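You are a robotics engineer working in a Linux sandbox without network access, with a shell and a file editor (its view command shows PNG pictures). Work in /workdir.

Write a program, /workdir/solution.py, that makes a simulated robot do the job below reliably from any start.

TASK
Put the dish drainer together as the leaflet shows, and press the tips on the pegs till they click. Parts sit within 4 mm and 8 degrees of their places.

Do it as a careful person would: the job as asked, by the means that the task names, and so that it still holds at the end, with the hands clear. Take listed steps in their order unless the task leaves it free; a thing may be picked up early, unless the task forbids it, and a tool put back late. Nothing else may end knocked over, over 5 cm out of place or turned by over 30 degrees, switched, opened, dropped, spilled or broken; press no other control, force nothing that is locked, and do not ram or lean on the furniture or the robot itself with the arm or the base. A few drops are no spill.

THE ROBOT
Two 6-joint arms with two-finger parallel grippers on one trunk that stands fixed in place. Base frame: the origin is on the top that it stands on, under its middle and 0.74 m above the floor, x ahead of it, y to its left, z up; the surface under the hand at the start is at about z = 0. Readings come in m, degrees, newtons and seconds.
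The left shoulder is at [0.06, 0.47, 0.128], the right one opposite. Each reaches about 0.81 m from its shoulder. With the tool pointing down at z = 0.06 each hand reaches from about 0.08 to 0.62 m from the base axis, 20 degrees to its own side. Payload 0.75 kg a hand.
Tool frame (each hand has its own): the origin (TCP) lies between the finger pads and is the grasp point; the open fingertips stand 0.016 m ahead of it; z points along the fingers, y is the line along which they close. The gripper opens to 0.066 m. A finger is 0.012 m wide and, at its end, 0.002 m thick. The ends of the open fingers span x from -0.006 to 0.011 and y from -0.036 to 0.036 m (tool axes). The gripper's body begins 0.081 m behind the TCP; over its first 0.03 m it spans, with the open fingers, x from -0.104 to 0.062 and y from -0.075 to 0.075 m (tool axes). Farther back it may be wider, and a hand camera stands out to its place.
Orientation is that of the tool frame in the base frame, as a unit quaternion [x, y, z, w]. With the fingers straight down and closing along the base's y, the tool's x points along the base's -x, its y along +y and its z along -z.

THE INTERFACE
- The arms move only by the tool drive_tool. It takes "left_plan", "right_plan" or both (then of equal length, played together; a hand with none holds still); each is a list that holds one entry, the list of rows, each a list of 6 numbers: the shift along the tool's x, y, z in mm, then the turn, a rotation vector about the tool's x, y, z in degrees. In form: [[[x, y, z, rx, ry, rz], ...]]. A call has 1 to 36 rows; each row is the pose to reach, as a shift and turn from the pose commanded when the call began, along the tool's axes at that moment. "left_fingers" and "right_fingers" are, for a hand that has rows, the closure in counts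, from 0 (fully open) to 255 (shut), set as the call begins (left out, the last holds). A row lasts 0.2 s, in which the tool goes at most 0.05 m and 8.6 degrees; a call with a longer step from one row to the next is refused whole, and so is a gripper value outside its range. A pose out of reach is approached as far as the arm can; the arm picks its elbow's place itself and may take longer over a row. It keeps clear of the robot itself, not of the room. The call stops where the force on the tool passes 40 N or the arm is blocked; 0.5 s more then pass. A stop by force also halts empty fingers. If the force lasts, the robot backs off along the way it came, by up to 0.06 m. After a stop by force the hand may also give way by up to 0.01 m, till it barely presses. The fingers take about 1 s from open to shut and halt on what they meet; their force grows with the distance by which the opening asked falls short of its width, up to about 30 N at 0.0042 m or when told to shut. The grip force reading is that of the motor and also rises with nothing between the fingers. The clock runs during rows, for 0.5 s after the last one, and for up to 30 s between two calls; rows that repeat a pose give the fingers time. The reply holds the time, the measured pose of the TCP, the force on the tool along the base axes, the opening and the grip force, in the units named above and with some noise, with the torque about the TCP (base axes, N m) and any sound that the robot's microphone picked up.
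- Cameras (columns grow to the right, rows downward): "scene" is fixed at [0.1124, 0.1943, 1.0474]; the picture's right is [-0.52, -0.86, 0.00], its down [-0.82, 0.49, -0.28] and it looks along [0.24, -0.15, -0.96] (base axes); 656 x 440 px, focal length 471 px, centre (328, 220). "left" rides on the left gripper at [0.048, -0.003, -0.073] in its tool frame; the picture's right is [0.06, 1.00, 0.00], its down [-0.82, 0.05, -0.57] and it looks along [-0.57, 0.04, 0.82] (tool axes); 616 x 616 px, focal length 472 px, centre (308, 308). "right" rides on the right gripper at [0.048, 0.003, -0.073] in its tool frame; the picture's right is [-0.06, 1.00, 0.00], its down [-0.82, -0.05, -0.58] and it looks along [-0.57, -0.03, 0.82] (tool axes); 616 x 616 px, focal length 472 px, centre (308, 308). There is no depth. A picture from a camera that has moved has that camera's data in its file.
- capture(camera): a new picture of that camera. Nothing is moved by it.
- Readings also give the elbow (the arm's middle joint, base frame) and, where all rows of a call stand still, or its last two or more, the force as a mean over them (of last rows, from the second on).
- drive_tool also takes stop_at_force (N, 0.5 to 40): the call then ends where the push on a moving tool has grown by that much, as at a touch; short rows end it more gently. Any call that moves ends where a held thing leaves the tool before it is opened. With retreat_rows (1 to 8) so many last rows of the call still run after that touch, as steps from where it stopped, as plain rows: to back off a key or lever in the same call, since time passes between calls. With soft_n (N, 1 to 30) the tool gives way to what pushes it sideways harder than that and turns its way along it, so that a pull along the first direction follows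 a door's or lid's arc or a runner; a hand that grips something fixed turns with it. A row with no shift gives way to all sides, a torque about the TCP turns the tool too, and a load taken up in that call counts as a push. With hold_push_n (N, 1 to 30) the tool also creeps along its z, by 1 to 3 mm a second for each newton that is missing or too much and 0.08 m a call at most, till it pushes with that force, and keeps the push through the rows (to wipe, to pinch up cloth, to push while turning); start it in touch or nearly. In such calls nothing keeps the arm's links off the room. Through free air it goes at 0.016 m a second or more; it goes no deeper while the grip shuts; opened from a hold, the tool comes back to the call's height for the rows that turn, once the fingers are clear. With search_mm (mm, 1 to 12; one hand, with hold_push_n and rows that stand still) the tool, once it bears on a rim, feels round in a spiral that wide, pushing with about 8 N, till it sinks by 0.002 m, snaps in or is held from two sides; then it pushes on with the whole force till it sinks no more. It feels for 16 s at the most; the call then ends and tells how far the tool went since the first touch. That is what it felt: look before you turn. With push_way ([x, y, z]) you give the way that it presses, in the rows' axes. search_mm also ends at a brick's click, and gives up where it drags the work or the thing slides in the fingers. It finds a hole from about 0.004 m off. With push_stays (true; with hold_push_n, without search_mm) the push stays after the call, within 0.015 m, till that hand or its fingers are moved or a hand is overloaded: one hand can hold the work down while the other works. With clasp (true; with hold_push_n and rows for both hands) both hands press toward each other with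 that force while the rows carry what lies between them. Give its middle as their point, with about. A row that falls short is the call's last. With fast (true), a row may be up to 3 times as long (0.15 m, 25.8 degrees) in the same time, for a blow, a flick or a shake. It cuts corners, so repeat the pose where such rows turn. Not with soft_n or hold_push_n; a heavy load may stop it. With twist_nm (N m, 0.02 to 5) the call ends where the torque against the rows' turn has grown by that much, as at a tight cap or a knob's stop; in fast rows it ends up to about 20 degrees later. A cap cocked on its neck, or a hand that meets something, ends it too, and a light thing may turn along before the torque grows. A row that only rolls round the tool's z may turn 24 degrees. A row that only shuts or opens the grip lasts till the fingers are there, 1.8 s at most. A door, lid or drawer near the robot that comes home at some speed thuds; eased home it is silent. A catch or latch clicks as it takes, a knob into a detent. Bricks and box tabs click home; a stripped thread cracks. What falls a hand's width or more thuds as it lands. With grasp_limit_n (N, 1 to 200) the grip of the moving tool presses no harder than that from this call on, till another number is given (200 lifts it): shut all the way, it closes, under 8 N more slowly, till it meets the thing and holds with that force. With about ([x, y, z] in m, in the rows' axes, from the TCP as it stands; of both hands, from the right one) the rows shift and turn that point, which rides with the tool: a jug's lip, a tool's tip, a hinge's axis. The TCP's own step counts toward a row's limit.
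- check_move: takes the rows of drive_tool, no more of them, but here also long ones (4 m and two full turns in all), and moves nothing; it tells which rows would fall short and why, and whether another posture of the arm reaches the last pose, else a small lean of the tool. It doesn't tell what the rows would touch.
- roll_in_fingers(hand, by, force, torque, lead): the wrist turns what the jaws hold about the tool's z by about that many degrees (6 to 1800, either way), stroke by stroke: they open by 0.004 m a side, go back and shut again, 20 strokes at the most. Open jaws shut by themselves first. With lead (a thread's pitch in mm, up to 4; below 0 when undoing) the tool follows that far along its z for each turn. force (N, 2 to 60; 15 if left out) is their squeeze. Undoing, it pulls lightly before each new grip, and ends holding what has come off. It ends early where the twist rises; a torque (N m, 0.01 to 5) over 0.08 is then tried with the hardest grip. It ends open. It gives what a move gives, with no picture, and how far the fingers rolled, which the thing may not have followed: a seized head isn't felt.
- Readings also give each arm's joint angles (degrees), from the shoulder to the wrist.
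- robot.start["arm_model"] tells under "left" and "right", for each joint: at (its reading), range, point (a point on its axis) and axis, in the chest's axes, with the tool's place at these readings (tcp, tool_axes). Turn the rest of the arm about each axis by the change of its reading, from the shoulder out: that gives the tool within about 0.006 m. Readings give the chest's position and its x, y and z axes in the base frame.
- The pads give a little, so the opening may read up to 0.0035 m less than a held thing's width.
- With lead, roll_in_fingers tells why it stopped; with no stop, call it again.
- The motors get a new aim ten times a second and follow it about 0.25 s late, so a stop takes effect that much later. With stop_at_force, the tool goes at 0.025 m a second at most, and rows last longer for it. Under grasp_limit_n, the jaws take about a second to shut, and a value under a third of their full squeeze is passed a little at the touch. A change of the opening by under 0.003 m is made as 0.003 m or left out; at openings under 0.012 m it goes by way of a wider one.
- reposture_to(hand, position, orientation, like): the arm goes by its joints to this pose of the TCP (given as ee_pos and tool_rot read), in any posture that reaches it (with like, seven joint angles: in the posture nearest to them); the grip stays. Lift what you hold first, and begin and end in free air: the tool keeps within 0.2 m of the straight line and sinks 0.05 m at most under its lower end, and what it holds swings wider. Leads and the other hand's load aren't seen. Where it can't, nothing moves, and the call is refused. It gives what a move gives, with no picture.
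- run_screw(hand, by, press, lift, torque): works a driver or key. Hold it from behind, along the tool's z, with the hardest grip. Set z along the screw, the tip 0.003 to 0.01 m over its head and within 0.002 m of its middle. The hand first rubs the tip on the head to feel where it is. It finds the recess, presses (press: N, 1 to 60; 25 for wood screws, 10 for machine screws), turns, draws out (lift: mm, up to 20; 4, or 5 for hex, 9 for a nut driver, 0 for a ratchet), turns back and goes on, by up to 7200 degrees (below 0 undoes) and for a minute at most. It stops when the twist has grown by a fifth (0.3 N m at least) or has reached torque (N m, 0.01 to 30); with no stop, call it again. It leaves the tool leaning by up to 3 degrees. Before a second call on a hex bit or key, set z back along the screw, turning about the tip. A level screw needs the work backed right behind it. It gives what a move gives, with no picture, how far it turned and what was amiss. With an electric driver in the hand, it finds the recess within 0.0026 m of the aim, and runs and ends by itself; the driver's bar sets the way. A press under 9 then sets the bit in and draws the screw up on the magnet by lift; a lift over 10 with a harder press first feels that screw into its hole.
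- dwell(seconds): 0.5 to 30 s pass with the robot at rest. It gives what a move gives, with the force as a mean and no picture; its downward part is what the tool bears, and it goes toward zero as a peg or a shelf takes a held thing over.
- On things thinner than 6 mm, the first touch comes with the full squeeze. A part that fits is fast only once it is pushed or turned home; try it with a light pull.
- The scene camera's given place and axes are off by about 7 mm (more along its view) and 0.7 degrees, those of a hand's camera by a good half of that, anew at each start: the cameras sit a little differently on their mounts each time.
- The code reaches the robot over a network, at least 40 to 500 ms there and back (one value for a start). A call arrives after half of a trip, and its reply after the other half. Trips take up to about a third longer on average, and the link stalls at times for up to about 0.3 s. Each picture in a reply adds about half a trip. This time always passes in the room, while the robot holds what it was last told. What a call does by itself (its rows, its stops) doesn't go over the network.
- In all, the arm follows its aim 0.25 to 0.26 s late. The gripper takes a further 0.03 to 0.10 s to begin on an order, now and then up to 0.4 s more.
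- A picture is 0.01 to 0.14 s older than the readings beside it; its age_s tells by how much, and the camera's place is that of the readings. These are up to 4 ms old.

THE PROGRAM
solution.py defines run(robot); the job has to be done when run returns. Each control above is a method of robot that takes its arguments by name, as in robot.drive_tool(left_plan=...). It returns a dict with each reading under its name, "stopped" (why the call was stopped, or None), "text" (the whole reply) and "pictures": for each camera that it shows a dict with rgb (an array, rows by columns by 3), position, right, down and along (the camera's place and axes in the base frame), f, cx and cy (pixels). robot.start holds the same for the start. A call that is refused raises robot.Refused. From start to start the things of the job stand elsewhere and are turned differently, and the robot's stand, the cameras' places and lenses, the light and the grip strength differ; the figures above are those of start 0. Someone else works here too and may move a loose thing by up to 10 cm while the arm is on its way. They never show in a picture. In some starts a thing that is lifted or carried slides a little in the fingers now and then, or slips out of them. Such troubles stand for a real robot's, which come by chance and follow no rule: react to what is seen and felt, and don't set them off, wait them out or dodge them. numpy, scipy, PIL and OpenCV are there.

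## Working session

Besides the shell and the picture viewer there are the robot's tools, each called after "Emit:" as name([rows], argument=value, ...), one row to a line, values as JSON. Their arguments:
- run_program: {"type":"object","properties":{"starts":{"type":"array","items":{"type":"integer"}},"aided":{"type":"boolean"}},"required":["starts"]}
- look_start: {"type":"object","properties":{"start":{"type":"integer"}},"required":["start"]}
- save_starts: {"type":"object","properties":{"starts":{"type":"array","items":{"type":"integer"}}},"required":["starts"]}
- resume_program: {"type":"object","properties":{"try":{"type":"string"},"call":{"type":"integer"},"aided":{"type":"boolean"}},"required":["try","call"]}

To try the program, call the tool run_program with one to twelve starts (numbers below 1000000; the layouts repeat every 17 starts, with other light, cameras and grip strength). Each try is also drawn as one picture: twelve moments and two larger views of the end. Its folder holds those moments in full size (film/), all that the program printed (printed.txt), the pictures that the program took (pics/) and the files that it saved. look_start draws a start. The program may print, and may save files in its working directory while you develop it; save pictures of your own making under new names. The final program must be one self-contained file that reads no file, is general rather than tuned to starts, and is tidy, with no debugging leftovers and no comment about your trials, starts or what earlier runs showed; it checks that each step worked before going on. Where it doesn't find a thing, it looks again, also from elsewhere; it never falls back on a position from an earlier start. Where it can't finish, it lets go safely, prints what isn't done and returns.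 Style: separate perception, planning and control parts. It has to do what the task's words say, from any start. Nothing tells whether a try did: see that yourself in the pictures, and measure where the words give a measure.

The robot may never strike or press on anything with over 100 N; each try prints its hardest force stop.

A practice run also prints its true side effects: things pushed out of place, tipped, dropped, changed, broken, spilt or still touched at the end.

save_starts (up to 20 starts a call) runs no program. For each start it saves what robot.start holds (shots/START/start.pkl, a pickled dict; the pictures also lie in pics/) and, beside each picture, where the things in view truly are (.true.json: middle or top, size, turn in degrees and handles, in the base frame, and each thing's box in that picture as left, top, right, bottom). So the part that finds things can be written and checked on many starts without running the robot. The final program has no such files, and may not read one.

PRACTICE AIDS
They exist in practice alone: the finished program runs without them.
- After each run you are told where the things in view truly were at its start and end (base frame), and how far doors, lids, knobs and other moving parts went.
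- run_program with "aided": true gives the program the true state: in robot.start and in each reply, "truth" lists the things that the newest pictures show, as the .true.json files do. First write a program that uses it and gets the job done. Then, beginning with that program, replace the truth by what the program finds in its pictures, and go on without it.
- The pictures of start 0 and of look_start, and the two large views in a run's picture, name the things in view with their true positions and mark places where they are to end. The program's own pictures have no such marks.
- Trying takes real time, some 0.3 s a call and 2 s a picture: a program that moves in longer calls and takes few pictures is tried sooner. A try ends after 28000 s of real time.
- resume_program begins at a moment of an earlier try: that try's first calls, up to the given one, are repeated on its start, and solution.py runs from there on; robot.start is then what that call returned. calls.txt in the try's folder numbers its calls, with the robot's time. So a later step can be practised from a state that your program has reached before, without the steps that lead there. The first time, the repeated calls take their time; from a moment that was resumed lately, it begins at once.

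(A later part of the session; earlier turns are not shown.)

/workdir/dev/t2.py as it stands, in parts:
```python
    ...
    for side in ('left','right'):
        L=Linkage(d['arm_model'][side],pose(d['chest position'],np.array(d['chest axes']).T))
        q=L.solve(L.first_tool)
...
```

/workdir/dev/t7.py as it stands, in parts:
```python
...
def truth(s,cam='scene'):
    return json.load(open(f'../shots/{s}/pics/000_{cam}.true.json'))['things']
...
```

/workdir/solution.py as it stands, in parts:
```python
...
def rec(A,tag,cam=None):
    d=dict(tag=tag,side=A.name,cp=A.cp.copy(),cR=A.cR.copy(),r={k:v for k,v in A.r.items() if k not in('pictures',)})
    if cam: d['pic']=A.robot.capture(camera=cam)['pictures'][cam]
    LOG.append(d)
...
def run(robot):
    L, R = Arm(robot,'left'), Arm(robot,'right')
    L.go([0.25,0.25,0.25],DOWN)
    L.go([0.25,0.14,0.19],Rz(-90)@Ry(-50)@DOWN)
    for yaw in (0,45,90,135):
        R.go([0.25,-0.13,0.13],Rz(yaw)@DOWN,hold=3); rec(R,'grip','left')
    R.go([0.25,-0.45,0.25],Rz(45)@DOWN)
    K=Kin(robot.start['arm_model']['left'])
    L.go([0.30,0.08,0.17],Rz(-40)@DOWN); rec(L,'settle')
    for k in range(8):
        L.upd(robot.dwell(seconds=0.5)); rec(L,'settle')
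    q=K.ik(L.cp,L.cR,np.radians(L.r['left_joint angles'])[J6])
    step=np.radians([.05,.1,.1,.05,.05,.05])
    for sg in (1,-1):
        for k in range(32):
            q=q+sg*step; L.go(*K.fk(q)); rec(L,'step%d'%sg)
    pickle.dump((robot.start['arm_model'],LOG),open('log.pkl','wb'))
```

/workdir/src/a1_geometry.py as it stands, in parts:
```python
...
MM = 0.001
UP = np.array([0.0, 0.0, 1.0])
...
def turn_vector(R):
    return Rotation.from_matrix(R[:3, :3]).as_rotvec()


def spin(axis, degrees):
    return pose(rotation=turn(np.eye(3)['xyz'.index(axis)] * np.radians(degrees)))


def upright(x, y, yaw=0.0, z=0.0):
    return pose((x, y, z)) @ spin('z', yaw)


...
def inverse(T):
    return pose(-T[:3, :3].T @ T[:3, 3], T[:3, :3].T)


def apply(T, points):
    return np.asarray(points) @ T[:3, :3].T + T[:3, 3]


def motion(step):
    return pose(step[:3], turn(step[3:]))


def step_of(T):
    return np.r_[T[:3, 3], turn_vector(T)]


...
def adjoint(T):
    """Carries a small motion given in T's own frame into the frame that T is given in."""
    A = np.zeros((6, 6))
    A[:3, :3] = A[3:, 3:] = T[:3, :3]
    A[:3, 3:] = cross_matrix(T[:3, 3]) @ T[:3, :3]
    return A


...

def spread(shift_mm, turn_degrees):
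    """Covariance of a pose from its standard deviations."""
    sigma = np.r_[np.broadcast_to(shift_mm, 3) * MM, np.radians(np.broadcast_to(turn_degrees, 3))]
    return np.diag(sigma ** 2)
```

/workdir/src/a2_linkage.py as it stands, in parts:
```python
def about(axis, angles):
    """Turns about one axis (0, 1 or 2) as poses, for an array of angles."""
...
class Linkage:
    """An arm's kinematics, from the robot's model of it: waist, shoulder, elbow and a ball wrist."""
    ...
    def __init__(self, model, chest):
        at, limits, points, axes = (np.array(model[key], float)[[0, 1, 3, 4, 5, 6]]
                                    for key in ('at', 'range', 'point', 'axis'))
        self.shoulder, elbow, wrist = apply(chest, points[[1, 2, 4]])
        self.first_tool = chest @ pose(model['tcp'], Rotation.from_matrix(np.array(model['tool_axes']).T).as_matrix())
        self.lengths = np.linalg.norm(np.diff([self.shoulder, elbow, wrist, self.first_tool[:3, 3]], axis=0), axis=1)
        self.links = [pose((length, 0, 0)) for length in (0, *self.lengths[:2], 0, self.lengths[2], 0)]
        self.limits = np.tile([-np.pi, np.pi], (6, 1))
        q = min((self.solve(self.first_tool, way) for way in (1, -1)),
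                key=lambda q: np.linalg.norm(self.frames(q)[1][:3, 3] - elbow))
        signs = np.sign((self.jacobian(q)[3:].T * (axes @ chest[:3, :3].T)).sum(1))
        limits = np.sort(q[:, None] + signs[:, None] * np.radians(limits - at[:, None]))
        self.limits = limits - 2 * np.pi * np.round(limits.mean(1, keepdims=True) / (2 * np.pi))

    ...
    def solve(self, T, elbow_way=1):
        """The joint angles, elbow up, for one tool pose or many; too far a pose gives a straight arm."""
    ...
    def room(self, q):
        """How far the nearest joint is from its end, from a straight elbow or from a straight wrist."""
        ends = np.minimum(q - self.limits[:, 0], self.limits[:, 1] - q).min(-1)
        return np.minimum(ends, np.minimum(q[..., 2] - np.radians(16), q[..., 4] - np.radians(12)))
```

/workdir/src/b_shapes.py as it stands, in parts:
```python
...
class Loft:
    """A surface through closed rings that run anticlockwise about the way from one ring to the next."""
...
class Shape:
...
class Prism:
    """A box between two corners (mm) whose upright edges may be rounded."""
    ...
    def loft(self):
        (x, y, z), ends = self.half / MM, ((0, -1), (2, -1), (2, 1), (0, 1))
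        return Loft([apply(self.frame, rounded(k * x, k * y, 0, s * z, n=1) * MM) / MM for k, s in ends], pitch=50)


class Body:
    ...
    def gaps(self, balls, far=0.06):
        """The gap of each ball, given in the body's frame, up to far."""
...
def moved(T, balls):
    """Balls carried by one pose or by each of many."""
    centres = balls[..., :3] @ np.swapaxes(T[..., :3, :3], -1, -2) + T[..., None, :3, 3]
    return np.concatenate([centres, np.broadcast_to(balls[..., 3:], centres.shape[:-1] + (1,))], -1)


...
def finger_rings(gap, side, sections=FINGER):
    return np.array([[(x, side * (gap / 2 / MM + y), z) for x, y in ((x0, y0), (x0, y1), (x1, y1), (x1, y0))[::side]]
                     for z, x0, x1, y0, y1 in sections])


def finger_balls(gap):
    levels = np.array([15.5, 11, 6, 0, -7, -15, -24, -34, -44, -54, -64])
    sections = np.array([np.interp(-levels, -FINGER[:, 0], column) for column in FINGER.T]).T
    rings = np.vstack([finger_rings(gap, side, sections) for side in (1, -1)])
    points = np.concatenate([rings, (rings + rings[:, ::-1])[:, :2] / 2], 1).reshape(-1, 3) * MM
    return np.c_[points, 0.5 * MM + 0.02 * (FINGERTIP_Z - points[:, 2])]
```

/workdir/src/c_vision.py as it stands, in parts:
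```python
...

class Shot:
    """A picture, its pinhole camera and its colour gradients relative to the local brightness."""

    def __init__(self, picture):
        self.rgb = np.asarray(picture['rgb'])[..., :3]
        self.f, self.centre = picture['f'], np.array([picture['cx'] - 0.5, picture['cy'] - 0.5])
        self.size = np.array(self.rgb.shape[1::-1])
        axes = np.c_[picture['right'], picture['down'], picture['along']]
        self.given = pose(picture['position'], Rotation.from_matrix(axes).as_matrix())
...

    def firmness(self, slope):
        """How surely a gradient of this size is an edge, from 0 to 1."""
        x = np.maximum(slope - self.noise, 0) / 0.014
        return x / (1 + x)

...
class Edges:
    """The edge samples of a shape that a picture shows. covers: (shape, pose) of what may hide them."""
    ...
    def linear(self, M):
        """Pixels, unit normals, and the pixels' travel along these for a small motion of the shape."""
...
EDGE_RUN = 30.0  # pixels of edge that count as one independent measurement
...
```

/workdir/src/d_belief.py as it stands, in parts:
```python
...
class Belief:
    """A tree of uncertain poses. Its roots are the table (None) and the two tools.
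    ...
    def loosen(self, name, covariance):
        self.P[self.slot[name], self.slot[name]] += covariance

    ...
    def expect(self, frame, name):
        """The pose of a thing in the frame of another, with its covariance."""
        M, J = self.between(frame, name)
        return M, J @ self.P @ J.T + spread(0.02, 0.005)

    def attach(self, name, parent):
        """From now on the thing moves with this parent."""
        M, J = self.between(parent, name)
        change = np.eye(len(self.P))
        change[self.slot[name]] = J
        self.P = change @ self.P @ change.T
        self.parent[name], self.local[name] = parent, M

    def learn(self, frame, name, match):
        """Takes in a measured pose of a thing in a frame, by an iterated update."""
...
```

View /workdir/v/a.png

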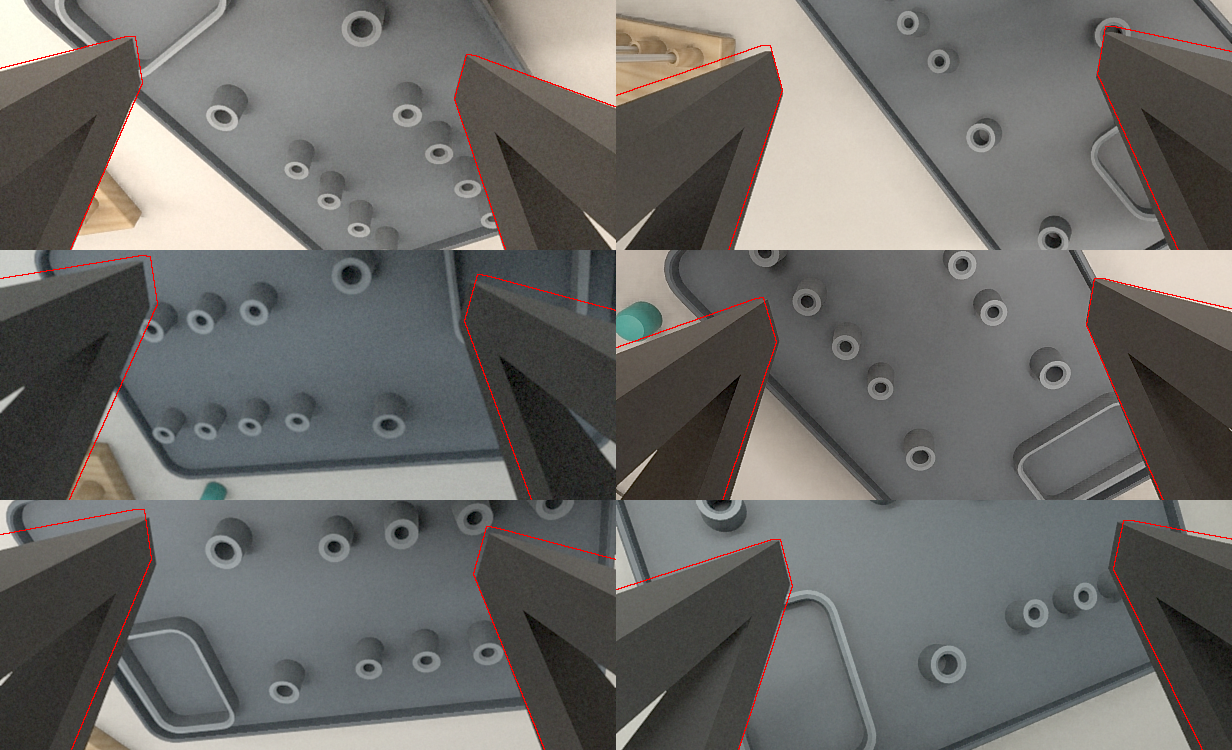

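```bash
cd /workdir; python - <<'E'
s=open('src/c_vision.py').read()
a=s.index('class Shot:'); b=s.index('    def firmness')
s=s[:a]+'''class Lens:
    """A pinhole camera. up: the room's upward way in its frame; blocked: pixels that the robot fills."""

    def __init__(self, f, centre, blocked, up):
        self.f, self.centre, self.blocked, self.up = f, centre, blocked, up
        self.size = np.array(blocked.shape[::-1])

    def project(self, Q):
        return self.centre + self.f * Q[..., :2] / np.maximum(Q[..., 2:], 1e-3)

    def ray(self, uv):
        uv = np.asarray(uv, float)
        return np.concatenate([(uv - self.centre) / self.f, np.ones(uv.shape[:-1] + (1,))], -1)

    def shows(self, Q, border=3):
        uv = self.project(Q)
        inside = (Q[..., 2] > 0.02) & (uv > border).all(-1) & (uv < self.size - 1 - border).all(-1)
        at = np.where(inside[..., None], uv, 0).astype(int)
        return inside & (self.blocked[at[..., 1], at[..., 0]] == 0)

    def block(self, Q, margin):
        """Marks the pixels of the convex body with the corners Q."""
        if Q[:, 2].min() > 0.004:
            hull = cv2.convexHull(self.project(Q).round().astype(np.int32))
            cv2.fillConvexPoly(self.blocked, hull, 1)
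            cv2.polylines(self.blocked, [hull], True, 1, int(2 * margin) + 1)


class Shot(Lens):
    """A picture with its camera, and its colour gradients relative to the local brightness."""

    def __init__(self, picture):
        self.rgb = np.asarray(picture['rgb'])[..., :3]
        self.given = pose(picture['position'], from_axes([picture[key] for key in ('right', 'down', 'along')]))
        super().__init__(picture['f'], np.array([picture['cx'], picture['cy']]) - 0.5,
                         np.zeros(self.rgb.shape[:2], np.uint8), self.given[2, :3])
        self.smooth = cv2.GaussianBlur(self.rgb.astype(np.float32), (0, 0), 0.8)
        self.gx = cv2.Sobel(self.smooth, cv2.CV_32F, 1, 0) / 8
        self.gy = cv2.Sobel(self.smooth, cv2.CV_32F, 0, 1) / 8
        self.level = cv2.GaussianBlur(self.smooth.mean(2), (0, 0), 1.5) + 25
        slope = np.hypot(self.gx.mean(2), self.gy.mean(2)) / self.level
        self.noise = max(0.004, 1.6 * float(np.median(slope)))
        self.fields = {}

'''+s[b:]
open('src/c_vision.py','w').write(s)
s=open('src/a1_geometry.py').read()
s=s.replace('''def spin(axis''','''def from_axes(axes):
    return Rotation.from_matrix(np.array(axes, float).T).as_matrix()


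def spin(axis''')
s=s.replace('''def spread(shift_mm, turn_degrees):
    """Covariance of a pose from its standard deviations."""
    sigma = np.r_[np.broadcast_to(shift_mm, 3) * MM, np.radians(np.broadcast_to(turn_degrees, 3))]
    return np.diag(sigma ** 2)''','''def spread(shift_mm, turn_degrees, pivot=(0, 0, 0)):
    """Covariance of a pose from its standard deviations; the turns are about the pivot."""
    sigma = np.r_[np.broadcast_to(shift_mm, 3) * MM, np.radians(np.broadcast_to(turn_degrees, 3))]
    carry = adjoint(pose(pivot))
    return carry @ np.diag(sigma ** 2) @ carry.T


def flat_spread(shift_mm, turn_degrees):
    """Covariance of a thing that stands on the table."""
    return spread((shift_mm, shift_mm, 0.4), (0.1, 0.1, max(turn_degrees, 0.01)))


def raised(T, height):
    return pose((0, 0, height)) @ T''')
open('src/a1_geometry.py','w').write(s)
s=open('src/a2_linkage.py').read()
s=s.replace("Rotation.from_matrix(np.array(model['tool_axes']).T).as_matrix()","from_axes(model['tool_axes'])")
open('src/a2_linkage.py','w').write(s)
E
cat > src/e_world.py <<'E'


# ======================================================================================
# Perception 3: the world as far as it is known, kept up from readings and pictures.
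# ======================================================================================

SIDES = ('left', 'right')
LEAST_SCORE = 0.22


def other(side):
    return SIDES[1 - SIDES.index(side)]


def body_shape(body):
    return Shape(*[prism.loft() for prism in body.prisms])


def finger_shape(side):
    sections = np.vstack([FINGER[:1] * [1, 0, 0, 0, 0], FINGER + [0, -1.5, 1.5, -0.5, 1.5]])
    return Shape(Loft(finger_rings(0, side, sections)[::-1], pitch=50))


ROBOT_SHAPES = {body: body_shape(body) for body in (UPPER_ARM, FOREARM, PALM, SHOULDER_STAND, TRUNK)}
FINGER_SHAPES = {side: finger_shape(side) for side in (1, -1)}


class World:
    def __init__(self, robot):
        start = robot.start
        chest = pose(start['chest position'], from_axes(start['chest axes']))
        self.linkages = {side: Linkage(start['arm_model'][side], chest) for side in SIDES}
        self.belief = Belief(self.linkages)
        self.kinds, self.gaps, self.mounts, self.lenses = {}, {}, {}, {}
        for side in SIDES:
            shot = Shot(start['pictures'][side])
            self.gaps[side], self.lenses[side] = start[f'{side}_finger_gap'], (shot.f, shot.centre, shot.blocked.shape)
            self.mounts[side] = inverse(self.linkages[side].first_tool) @ shot.given
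            self.belief.put(f'{side} camera', side, self.mounts[side], spread(2.8, 0.45))
        self.belief.put('scene camera', None, Shot(start['pictures']['scene']).given, spread((6, 6, 12), 0.7))

    def read(self, reply):
        for side in SIDES:
            T = pose(reply[f'{side}_ee_pos'], Rotation.from_quat(reply[f'{side}_tool_rot']).as_matrix())
            self.note_tool(side, T)
            self.gaps[side] = reply[f'{side}_finger_gap']

    def note_tool(self, side, T):
        q = self.linkages[side].solve(T)
        travel = np.abs(q - self.belief.angles[side]).max()
        self.belief.loosen(side, np.diag(JOINT_DRIFT ** 2) * travel)
        self.belief.angles[side] = q

    def add(self, name, kind, parent, local, covariance):
        self.kinds[name] = kind
        self.belief.put(name, parent, local, covariance)

    def pose(self, name):
        return self.belief.pose(name)

    def load(self, side):
        return next((name for name in self.kinds if self.belief.parent[name] == side), None)

    def arm_bodies(self, side):
        frames = self.linkages[side].frames(self.belief.joints(side))
        return [(UPPER_ARM, frames[1]), (FOREARM, frames[2]), (PALM, self.pose(side))]

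    def fixed_bodies(self):
        return [(TRUNK, np.eye(4))] + [(SHOULDER_STAND, pose(linkage.shoulder)) for linkage in self.linkages.values()]

    def arm_shapes(self, side):
        fingers = [(FINGER_SHAPES[s], self.pose(side) @ pose((0, s * self.gaps[side] / 2, 0))) for s in (1, -1)]
        return fingers + [(ROBOT_SHAPES[body], T) for body, T in self.arm_bodies(side)]

    def covers(self, camera, name=None):
        """All that may hide the named thing from a camera, as shapes with their poses in the room."""
        things = [(SHAPES[kind], self.pose(thing)) for thing, kind in self.kinds.items() if thing != name]
        arms = [item for side in SIDES if side != camera for item in self.arm_shapes(side)]
        return things + arms + [(ROBOT_SHAPES[body], T) for body, T in self.fixed_bodies()]

    def block_fingers(self, lens, side):
        mount, doubt = self.belief.expect(side, f'{side} camera')
        margin = 4 + 1.5 * lens.f * np.sqrt(np.diag(doubt)[:3].max()) / 0.09
        for s in (1, -1):
            rings = apply(inverse(mount), finger_rings(self.gaps[side], s) * MM)
            for k in range(len(rings) - 1):
                lens.block(rings[k:k + 2].reshape(-1, 3), margin)

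    def develop(self, camera, picture):
        """Makes a picture the current one: the belief's 'picture' is then its camera's frame."""
        shot = Shot(picture)
        shot.camera = camera
        if camera in SIDES:
            self.note_tool(camera, shot.given @ inverse(self.mounts[camera]))
            self.block_fingers(shot, camera)
        self.belief.put('picture', f'{camera} camera', np.eye(4), spread(0.3, 0.06))
        return shot

    def covers_in(self, shot, name=None):
        back = inverse(self.pose('picture'))
        return [(shape, back @ T) for shape, T in self.covers(shot.camera, name)]

    def match(self, shot, name, extra=0.0):
        M, covariance = self.belief.expect('picture', name)
        return locate(shot, SHAPES[self.kinds[name]], M, covariance + extra, self.covers_in(shot, name))

    def see(self, shot, name):
        """Measures a thing where it is expected. True: it is there; False: it isn't; None: not in view."""
        match = self.match(shot, name)
        if match.seen < 60:
            return None
        if match.score < LEAST_SCORE or match.strain > 30:
            return False
        self.belief.learn('picture', name, match)
        return True
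E
cat > src/g_planner.py <<'E'


# ======================================================================================
# Planning 1: room for the arm, routes through free air and places to look from.
# ======================================================================================

PALM_BALLS, FOREARM_BALLS, UPPER_ARM_BALLS = PALM.balls(), FOREARM.balls(), UPPER_ARM.balls()
JOINT_REACH = np.array([0.55, 0.55, 0.5, 0.3, 0.3, 0.11])  # metres that the hand goes for each radian, at most
FREE_AIR = 0.025


def hand_body(gap):
    y = gap / 2 / MM
    return Body(Prism((-8, -y - 10, -10), (16, y + 10, 16)), Prism((-21, -y - 29, -74), (29, y + 29, -10)))


def stride(a, b):
    return np.linalg.norm((b - a) * JOINT_REACH, axis=-1)


class Planner:
    def __init__(self, world, side):
        self.world, self.side, self.linkage = world, side, world.linkages[side]
        self.random = np.random.default_rng(SIDES.index(side))

    def obstacles(self, without=()):
        """Bodies with their poses: the room and the things that no hand holds."""
        world = self.world
        return [(BEYOND_TABLE, np.eye(4))] + [(BODIES[kind], world.pose(name)) for name, kind in world.kinds.items()
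                                             if name not in without and world.belief.parent[name] not in SIDES]

    def other_arm(self):
        world, side = self.world, other(self.side)
        load = [(BODIES[world.kinds[name]], world.pose(name)) for name in [world.load(side)] if name]
        return world.arm_bodies(side) + [(hand_body(world.gaps[side]), world.pose(side))] + load

    def load_balls(self):
        name = self.world.load(self.side)
        if name is None:
            return np.zeros((0, 4))
        body = BODIES[self.world.kinds[name]]
        return moved(self.world.belief.local[name], Prism(body.low / MM, body.high / MM).balls(0.005))

    def clearance(self, q, obstacles, gap=None, load=np.zeros((0, 4)), robot=()):
        """The least gap between this arm and anything else, for each row of joint angles.

        The robot's own parts count as nearer than they are, since it keeps its distance from itself."""
        frames = self.linkage.frames(q)
        tool = frames[-1] @ Linkage.FLANGE
        fingers = finger_balls(self.world.gaps[self.side] if gap is None else gap)
        bulk = moved(tool, np.vstack([PALM_BALLS, fingers[::9], load]))
        balls = np.concatenate([moved(tool, np.vstack([fingers, PALM_BALLS + [0, 0, 0, 0.004], load])),
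                                moved(frames[2], FOREARM_BALLS)], 1)
        least = (balls[..., 2] - balls[..., 3]).min(1)
        for body, T in obstacles:
            least = np.minimum(least, body.gaps(moved(inverse(T), balls)).min(1))
        for body, T in robot:
            least = np.minimum(least, body.gaps(moved(inverse(T), balls), 0.09).min(1) - 0.02)
        for body, T in self.world.fixed_bodies():
            least = np.minimum(least, body.gaps(moved(inverse(T), bulk), 0.08).min(1) - 0.01)
        least = np.minimum(least, UPPER_ARM.gaps(moved(np.linalg.inv(frames[1]), bulk)).min(1))
        far_from_wrist = np.linalg.norm(bulk[0, :, :3] - frames[2][0, :3, 3], axis=1) > 0.095
        folded = FOREARM.gaps(moved(np.linalg.inv(frames[2]), bulk[:, far_from_wrist])).min(1)
        return np.minimum(least, np.where(folded < 0.008, folded - 0.008, 1.0))

    def route(self, goal, heed_other=True):
        """Corners of a way by the joints from where the arm is to the goal, or None."""
        start = self.world.belief.joints(self.side)
        obstacles, load, robot = self.obstacles(), self.load_balls(), self.other_arm() if heed_other else ()
        ends = self.clearance(np.array([start, goal]), obstacles, None, load, robot)
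        if ends[1] < -0.008:
            return None

        def is_free(corners):
            legs = [np.linspace(a, b, int(stride(a, b) / 0.014) + 2) for a, b in zip(corners, corners[1:])]
            q = np.vstack(legs)
            gone = np.r_[0, np.cumsum(stride(q[:-1], q[1:]))]
            needed = np.minimum(FREE_AIR, np.minimum(ends[0] + 0.15 * gone, ends[1] + 0.15 * (gone[-1] - gone))) - 0.002
            return all((self.clearance(q[k::4], obstacles, None, load, robot) > needed[k::4]).all()
                       for k in range(min(4, len(q))))

        def lifted(q, degrees):
            return np.clip(q - np.radians([0, degrees, 0, 0, 0, 0]), *self.linkage.limits.T)

        def higher(q, height):
            p = self.linkage.solve(raised(self.linkage.tool(q), height))
            return p if self.linkage.room(p) > 0 and np.abs(p - q).max() < 1 else lifted(q, np.degrees(height / 0.55))
        heights = (0, 0.04, 0.09, 0.16)
        ways = [[start] + [higher(start, a)] * (a > 0) + [higher(goal, b)] * (b > 0) + [goal]
                for a in heights for b in heights]
        ways.sort(key=lambda way: sum(map(stride, way, way[1:])))
        for _ in range(60):
            a, b = higher(start, self.random.uniform(0, 0.12)), higher(goal, self.random.uniform(0, 0.12))
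            detour = a + (b - a) * self.random.uniform(0, 1, 6) + self.random.normal([0, -0.35, 0.2, 0, 0, 0], 0.3)
            if self.linkage.room(detour) > 0:
                ways.append([start, a, detour, b, goal])
        return next((way[1:] for way in ways if is_free(way)), None)

    def view_postures(self, target, distances, elevations, count=2500):
        """Joint angles from which the camera has a point in the clear upper part of its picture."""
        azimuth, roll = self.random.uniform(-np.pi, np.pi, (2, count))
        elevation = np.radians(self.random.uniform(*elevations, count))
        aim = about(2, azimuth) @ about(1, np.pi / 2 + elevation) @ about(2, roll)
        aim[:, :3, 3] = target - aim[:, :3, 2] * self.random.uniform(*distances, (count, 1))
        pitch = -9 if self.world.gaps[self.side] > 0.05 else -21
        tool = aim @ spin('x', pitch) @ inverse(self.world.belief.local[f'{self.side} camera'])
        q = self.linkage.solve(tool)
        return q[self.linkage.room(q) > np.radians(6)]

    def free_postures(self, q, most, heed_other=True):
        """Of many postures, the nearest ones that stand in free air."""
        q = q[np.argsort(stride(self.world.belief.joints(self.side), q))]
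        obstacles, robot, free = self.obstacles(), self.other_arm() if heed_other else (), []
        for k in range(0, len(q), 80):
            batch = q[k:k + 80]
            free.extend(batch[self.clearance(batch, obstacles, None, self.load_balls(), robot) > FREE_AIR + 0.005])
            if len(free) >= most:
                break
        return free[:most]

    def views_of(self, name, doubt, distances=(0.17, 0.3), elevations=(25, 75), heed_other=True):
        """Postures for measuring a thing whose pose has this covariance, the most telling first."""
        world, side = self.world, self.side
        shape, T = SHAPES[world.kinds[name]], world.pose(name)
        f, centre, size = world.lenses[side]
        lens = Lens(f, centre, np.zeros(size, np.uint8), UP)
        world.block_fingers(lens, side)
        q = self.view_postures(apply(T, shape.middle), distances, elevations)
        q = self.free_postures(q, 60, heed_other)
        here, covers, rated = world.belief.joints(side), world.covers(side, name), []
        for posture in q[:8] + q[8::5]:
            back = inverse(self.linkage.tool(posture) @ world.belief.local[f'{side} camera'])
            lens.up = back[:3, 2]
            edges = Edges(lens, shape, back @ T, [(cover, back @ place) for cover, place in covers], 120)
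            if len(edges) >= 8:
                J = edges.linear(back @ T)[2]
                left = np.linalg.inv(np.linalg.inv(doubt) + J.T @ (J * edges.length[:, None]) / EDGE_RUN)
                error = np.sqrt(np.diag(left) @ np.r_[1, 1, 0.3, np.full(3, 0.04 ** 2)])
                rated.append((np.log(error) + 0.5 * stride(here, posture), posture))
        return [posture for _, posture in sorted(rated, key=lambda item: item[0])]
E
cat > src/i_arm.py <<'E'


# ======================================================================================
# Control 1: one arm. Postures are true joint angles; the offsets and friction are made up for here.
# ======================================================================================

FRICTION = np.radians([0.26, 0.68, 0.32, 0.2, 0.18, 0.3])  # how far each joint trails its command


class Arm:
    def __init__(self, robot, world, side):
        self.robot, self.world, self.side = robot, world, side
        self.linkage, self.planner = world.linkages[side], Planner(world, side)
        self.way = np.zeros(6)
        self.aim = world.belief.angles[side].copy()
        self.reply = robot.start

    @property
    def joints(self):
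        return self.world.belief.joints(self.side)

    @property
    def tool(self):
        return self.world.pose(self.side)

    def send(self, aims, **options):
        """One call that takes the command through these joint angles. True unless it was cut short."""
        back = inverse(self.linkage.tool(self.aim))
        steps = np.array([step_of(back @ self.linkage.tool(aim)) for aim in aims])
        rows = np.c_[steps[:, :3] / MM, np.degrees(steps[:, 3:])].round(3).tolist()
        self.reply = self.robot.drive_tool(**{f'{self.side}_plan': [rows]}, **options)
        self.world.read(self.reply)
        self.aim = aims[-1]
        if self.reply['stopped'] or 'out of reach' in self.reply['text']:
            self.way = np.zeros(6)
            self.rest()
            return False
        return True

    def rest(self):
        """In free air the command lies just the friction's lag ahead of the readings."""
        self.aim = self.world.belief.angles[self.side] + FRICTION * self.way

    def follow(self, path, hold=0, free=True, **options):
        """Goes through postures, one for each row."""
        aims, last = [], self.joints if free else self.aim - FRICTION * self.way + self.world.belief.offsets[self.side]
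        for q in path:
            self.way = np.where(np.abs(q - last) > 1e-4, np.sign(q - last), self.way)
            aims.append(q - self.world.belief.offsets[self.side] + FRICTION * self.way)
            last = q
        aims += aims[-1:] * hold
        for k in range(0, len(aims), 24):
            if not self.send(aims[k:k + 24], **options):
                return False
        if free:
            self.rest()
        return True

    def leg(self, a, b, pace):
        """Rows from one posture to another by the joints, easing in and out."""
        T = self.linkage.tool(np.linspace(a, b, 21))
        length = np.linalg.norm(np.diff(T[:, :3, 3], axis=0), axis=1).max() * 20
        angle = np.linalg.norm(turn_vector_batch(T[1:, :3, :3] @ T[:-1, :3, :3].transpose(0, 2, 1)), axis=1).max() * 20
        cruise = max(length / 0.032, angle / np.radians(6.3)) / pace
        count = int(np.ceil(cruise)) + (2 if cruise > 2 else 0)
        speed = np.minimum(1, np.minimum(np.arange(count) + 1, count - np.arange(count)) / 2)
        return list(a + (b - a) * (np.cumsum(speed) / max(speed.sum(), 1e-9))[:, None])

    def travel(self, corners, hold=1):
        corners = [self.joints, *corners]
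        pace = 0.8 if self.world.load(self.side) else 1.0
        return self.follow([q for a, b in zip(corners, corners[1:]) for q in self.leg(a, b, pace)] or corners[-1:], hold)

    def line(self, start, goal, step):
        """Postures along the straight line between two poses of the tool."""
        change = step_of(inverse(start) @ goal)
        count = int(np.ceil(max(np.linalg.norm(change[:3]) / step, np.linalg.norm(change[3:]) / np.radians(3), 1e-6)))
        return self.linkage.solve(np.array([start @ motion(change * (k + 1) / count) for k in range(count)]))

    def slide(self, goal, step=0.01, hold=1, **options):
        return self.follow(self.line(self.tool, goal, step), hold, **options)

    def settle(self, goal, point, tolerance, tries=8):
        """Corrects until a point that rides with the tool is where the goal pose has it. Returns the miss."""
        for attempt in range(tries + 1):
            miss = apply(goal, point) - apply(self.tool, point)
            twist = turn_vector(goal[:3, :3] @ self.tool[:3, :3].T)
            if attempt == tries or (np.linalg.norm(miss * [1, 1, 0.5]) < tolerance and np.linalg.norm(twist) < 0.014):
                return np.linalg.norm(miss[:2])
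            change = self.linkage.solve(goal) - self.joints
            change[np.abs(change) * JOINT_REACH < 0.35 * tolerance] = 0
            self.follow([self.joints + change], hold=1)

    def set_gap(self, gap, **options):
        counts = int(np.clip(round(255 * (1 - gap / FULL_GAP)), 0, 255))
        return self.send([self.aim] * 2, **{f'{self.side}_fingers': counts}, **options)

    def look(self):
        return self.world.develop(self.side, self.robot.capture(camera=self.side)['pictures'][self.side])
E
sed -i 's/turn_vector_batch(/turn_vector(/' src/i_arm.py
sed -i 's/return Rotation.from_matrix(R\[:3, :3\]).as_rotvec()/return Rotation.from_matrix(R[..., :3, :3]).as_rotvec()/' src/a1_geometry.py
cat > dev/harness.py <<'E'


# ---------------------------------------------------------------- dev harness
import pickle, time, sys
np.set_printoptions(precision=2, suppress=True, linewidth=200)
LOGF = open('log.txt', 'w')
def log(*a):
    print(*a, file=LOGF, flush=True)
class Counted:
    def __init__(s, robot, n=0): s.robot, s.n, s.start, s.Refused, s.npic, s.truth, s.t = robot, n, robot.start, robot.Refused, 0, robot.start.get('truth'), 0
    def __getattr__(s, k):
        if k.startswith('__'): raise AttributeError(k)
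        f = getattr(s.robot, k)
        def g(**kw):
            s.n += 1; r = f(**kw)
            if r.get('truth'): s.truth = r['truth']
            s.t = r.get('t', s.t)
            extra = [l for l in r['text'].split('\n') if l and not l.startswith(('left_', 'right_', 'chest', 't:', 'left joints', 'right joints'))]
            if k != 'capture' and (extra or r.get('stopped')): log('   call', s.n, k, r.get('stopped'), extra)
            return r
        return g
SEEN = []
_locate = locate
def locate(shot, shape, expected, covariance, covers=(), **k):
    m = _locate(shot, shape, expected, covariance, covers, **k)
    names = {id(v): n for n, v in SHAPES.items()}
    d = step_of(inverse(expected) @ m.M)
    if m.seen > 0: log('     pic', shot.number, shot.camera, names[id(shape)], 'score %.2f seen %.0f strain %.1f' % (m.score, m.seen, m.strain), d[:3] * 1000, np.degrees(d[3:]))
    SEEN.append((shot.number, names[id(shape)], expected, covariance, m.M, m.score, [(names.get(id(c)), T) for c, T in covers if id(c) in names]))
    return m
_develop = World.develop
NPIC = [0]
def develop(self, camera, picture):
    shot = _develop(self, camera, picture); NPIC[0] += 1; shot.number = NPIC[0]
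    cv2.imwrite('s%03d.png' % shot.number, shot.rgb[..., ::-1])
    pickle.dump(({k: v for k, v in picture.items() if k != 'rgb'}, camera, np.packbits(shot.blocked), self), open('s%03d.pkl' % shot.number, 'wb')) if False else None
    META.append((shot.number, {k: v for k, v in picture.items() if k != 'rgb'}, camera, cv2.imencode('.png', shot.blocked)[1], self.pose('picture')))
    return shot
META = []
World.develop = develop
def flush():
    pickle.dump((META, SEEN), open('seen.pkl', 'wb'))
KIND = {'drainer base': 'base', 'tall plate hoop': 'tall hoop', 'low plate hoop': 'low hoop', 'glass peg': 'peg', 'cutlery cup': 'cup', 'cup divider': 'divider', 'peg tip': 'tip', 'peg holder': 'peg holder', 'hoop holder': 'hoop holder', 'drainer leaflet': 'leaflet'}
def things(truth):
    if isinstance(truth, dict): truth = truth.get('things', truth)
    return truth
E
cat > dev/e2.py <<'E'
def seed(world, robot):
    n = 0
    for t in things(robot.start['truth']):
        k = KIND.get(t['name']); T = upright(*t['centre'][:2], t['yaw'])
        if k in ('base', 'hoop holder', 'peg holder', 'cup', 'leaflet'): world.add(k, k, None, T, flat_spread(3, 1.5))
        if k == 'tip': world.add('tip %d' % n, k, None, T, flat_spread(3, 0)); n += 1
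    for i, (k, x) in enumerate(HOLDER_HOOPS): world.add('hoop %d' % i, k, 'hoop holder', pose((x * MM, 0, HOLDER_Z * MM)), spread(.4, (.3, 1.2, .3)))
    for i, x in enumerate(HOLDER_PEGS): world.add('peg %d' % i, 'peg', 'peg holder', pose((x * MM, 0, HOLDER_Z * MM)), spread(.4, (1, 1, .01)))
    world.add('divider', 'divider', 'peg holder', pose((HOLDER_DIVIDER * MM, 0, HOLDER_Z * MM)), spread((1.5,.5,.5), (1.5, .5, .5)))
def goto(arm, qs):
    for q in qs:
        way = arm.planner.route(q)
        if way is not None:
            ok = arm.travel(way); log(' goto', arm.side, len(way), ok, np.degrees(arm.joints - q)); return ok
    log('no route'); return False
def park(arm):
    return goto(arm, [np.radians([0, -100, 85, 0, 90, 0])])
def calibrate(arm, world, n=6):
    done = []
    for k in range(n):
        q = np.array(arm.planner.free_postures(arm.planner.view_postures(world.pose('base')[:3, 3], (.25, .36), (40, 85)), 200))
        d = np.array([np.linalg.norm((q - p) * [1, 1, 1, 1, 1, .6], axis=1).clip(0, 1.3) for p in done]).min(0) if done else 0
        goto(arm, q[np.argsort(stride(arm.joints, q) - 2 * d)][:5]); done.append(arm.joints)
        shot = arm.look(); world.see(shot, 'base')
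    log('calibrated', np.degrees(world.belief.offsets[arm.side]), np.sqrt(np.diag(world.belief.expect(arm.side, arm.side + ' camera')[1]))[:3] * 1000)
def view(arm, world, name, doubt, names, **k):
    goto(arm, arm.planner.views_of(name, doubt, **k)[:5]); shot = arm.look()
    return [world.see(shot, n) for n in names]
TOP = pose(rotation=np.diag([-1., 1, -1]))
def show(tag, arm, goal, point=(0, 0, 0)):
    log(tag, 't', arm.reply['t'], 'miss', (apply(arm.tool, point) - apply(goal, point)) * 1000, np.degrees(turn_vector(arm.tool[:3, :3] @ goal[:3, :3].T)), 'F', arm.reply[arm.side + '_force'], 'gap', arm.reply[arm.side + '_finger_gap'], arm.reply[arm.side + '_grip_force'])
def best(arm, Ts, rise):
    q = arm.linkage.solve(np.array(Ts)); r = np.minimum(arm.linkage.room(q), arm.linkage.room(arm.linkage.solve(raised(np.array(Ts), rise))))
    return int(np.argmax(np.minimum(r, .3) - .05 * np.abs(q[:, 5]))), r
def run(robot):
    robot = Counted(robot); world = World(robot); seed(world, robot); B = world.belief
    L, R = Arm(robot, world, 'left'), Arm(robot, world, 'right')
    try:
        park(L); calibrate(R, world); park(R); calibrate(L, world)
        for name, x, h in (('hoop 1', -125, 108), ('hoop 3', -92, 108)):
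            view(L, world, name, spread(5, 3), ['hoop holder', name])
            g = pose((0, 0, (h - 3) * MM)) @ TOP @ spin('z', 90) @ pose((-PAD_X, 0, -.006))
            S = [np.eye(4), spin('z', 180)]
            i, r = best(L, [world.pose(name) @ s @ g for s in S], .04); g = S[i] @ g; log('room', r)
            L.set_gap(.026)
            goto(L, [L.linkage.solve(world.pose(name) @ g @ pose((0, 0, -.045)))])
            shot = L.look(); world.see(shot, 'hoop holder'); world.see(shot, name)
            G = world.pose(name) @ g
            L.slide(G @ pose((0, 0, -.02))); show('pre', L, G); L.slide(G); show('at', L, G); L.settle(G, np.zeros(3), .001); show('settled', L, G)
            L.set_gap(0); show('closed', L, G); B.attach(name, 'left'); L.look()
            L.slide(raised(G, .045), .008); show('lifted', L, raised(G, .045))
            B.loosen(name, spread(1, 2, (0, 0, .1))); shot = L.look(); world.see(shot, name)
            goal = lambda s, z: world.pose('base') @ pose((x * MM, 0, z * MM)) @ s @ inverse(B.local[name])
            i, r = best(L, [goal(s, 14) for s in S], .05); s = S[i]; log('room', r)
            goto(L, [L.linkage.solve(goal(s, 64))]); L.slide(goal(s, 44))
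            foot = lambda: B.local[name][:3, 3]
            shot = L.look(); world.see(shot, 'base'); world.see(shot, name)
            for k in range(2):
                view(R, world, name, B.expect('base', name)[1], ['base', name], elevations=(20, 55)); log('  rel sd', np.sqrt(np.diag(B.expect('base', name)[1]))[:3] * 1000)
            for k in range(6):
                L.settle(goal(s, 37), foot(), .0005, 1); show('fine', L, goal(s, 37), foot())
            shot = R.look(); world.see(shot, 'base'); world.see(shot, name)
            L.settle(goal(s, 37), foot(), .0007); show('fine', L, goal(s, 37), foot())
            for a, b in ((37, 29), (29, 20), (20, 12), (12, 8)):
                L.follow(L.line(goal(s, a), goal(s, b), .003), 1, free=False); show('down %d' % b, L, goal(s, b), foot())
                if b in (29, 8): R.look()
            L.follow(L.line(goal(s, 8), goal(s, 14), .003), 1, free=False); show('relax', L, goal(s, 14), foot())
            L.set_gap(.018); show('open', L, goal(s, 14), foot())
            world.add(name, world.kinds[name], 'base', pose((x * MM, 0, 14 * MM)), spread((.5, .5, 3), (.5, 2, .5)))
            L.rest(); L.slide(raised(L.tool, .04)); shot = R.look(); world.see(shot, 'base'); world.see(shot, name); L.set_gap(.066)
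            log('final', step_of(B.local[name]) * 1000)
    finally:
        flush()
E
cat > build.sh <<'E'
#!/bin/bash
# build.sh [extra dev files]: concatenates src into solution.py
cd /workdir; cat src/*.py "$@" > solution.py; python -m py_compile solution.py && wc -l solution.py
E
chmod +x build.sh; ./build.sh dev/harness.py dev/e2.py
```

```text
1274 solution.py
```

Emit:
run_program(starts=[0], aided=true)

```text
start 0: the program ran to its end; ended at 201 s after 118 calls; force stops 0; side effects: none; picture: runs/008_start0/film.png
truly, at the start (base frame, m): drainer base middle [0.345, 0.037, 0.017], turned -157.0 degrees; tall plate hoop middle [0.42, 0.382, 0.072], turned -116.0 degrees; tall plate hoop middle [0.384, 0.31, 0.072], turned -116.0 degrees; low plate hoop middle [0.438, 0.418, 0.054], turned -116.0 degrees; low plate hoop middle [0.402, 0.346, 0.054], turned -116.0 degrees; glass peg middle [0.407, -0.178, 0.077], turned -85.0 degrees; glass peg middle [0.41, -0.223, 0.077], turned -85.0 degrees; glass peg middle [0.414, -0.268, 0.077], turned -85.0 degrees; cutlery cup middle [0.247, -0.42, 0.045], turned 122.0 degrees; cup divider middle [0.418, -0.317, 0.074], turned -85.0 degrees; peg tip middle [0.147, -0.214, 0.011], turned -70.0 degrees; peg tip middle [0.323, -0.193, 0.011], turned 118.0 degrees; peg tip middle [0.53, -0.335, 0.011], turned 127.0 degrees; peg holder middle [0.413, -0.253, 0.021], turned -85.0 degrees; drainer leaflet middle [0.671, 0.061, 0.133], turned -91.0 degrees; hoop holder middle [0.411, 0.364, 0.021], turned -116.0 degrees
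truly, at the end (base frame, m): drainer base middle [0.345, 0.037, 0.017], turned -157.0 degrees; tall plate hoop middle [0.407, 0.08, 0.029], turned 102.0 degrees; tall plate hoop middle [0.43, 0.073, 0.068], turned 23.0 degrees; low plate hoop middle [0.435, 0.418, 0.054], turned -116.0 degrees; low plate hoop middle [0.4, 0.346, 0.054], turned -116.0 degrees; glass peg middle [0.407, -0.178, 0.077], turned -85.0 degrees; glass peg middle [0.41, -0.223, 0.077], turned -85.0 degrees; glass peg middle [0.414, -0.268, 0.077], turned -85.0 degrees; cutlery cup middle [0.247, -0.42, 0.045], turned 122.0 degrees; cup divider middle [0.418, -0.317, 0.074], turned -85.0 degrees; peg tip middle [0.323, -0.193, 0.011], turned 118.0 degrees; peg tip middle [0.53, -0.335, 0.011], turned 127.0 degrees; drainer leaflet middle [0.671, 0.061, 0.133], turned -91.0 degrees; hoop holder middle [0.408, 0.364, 0.021], turned -116.0 degrees; peg holder middle [0.413, -0.253, 0.021], turned -85.0 degrees
```

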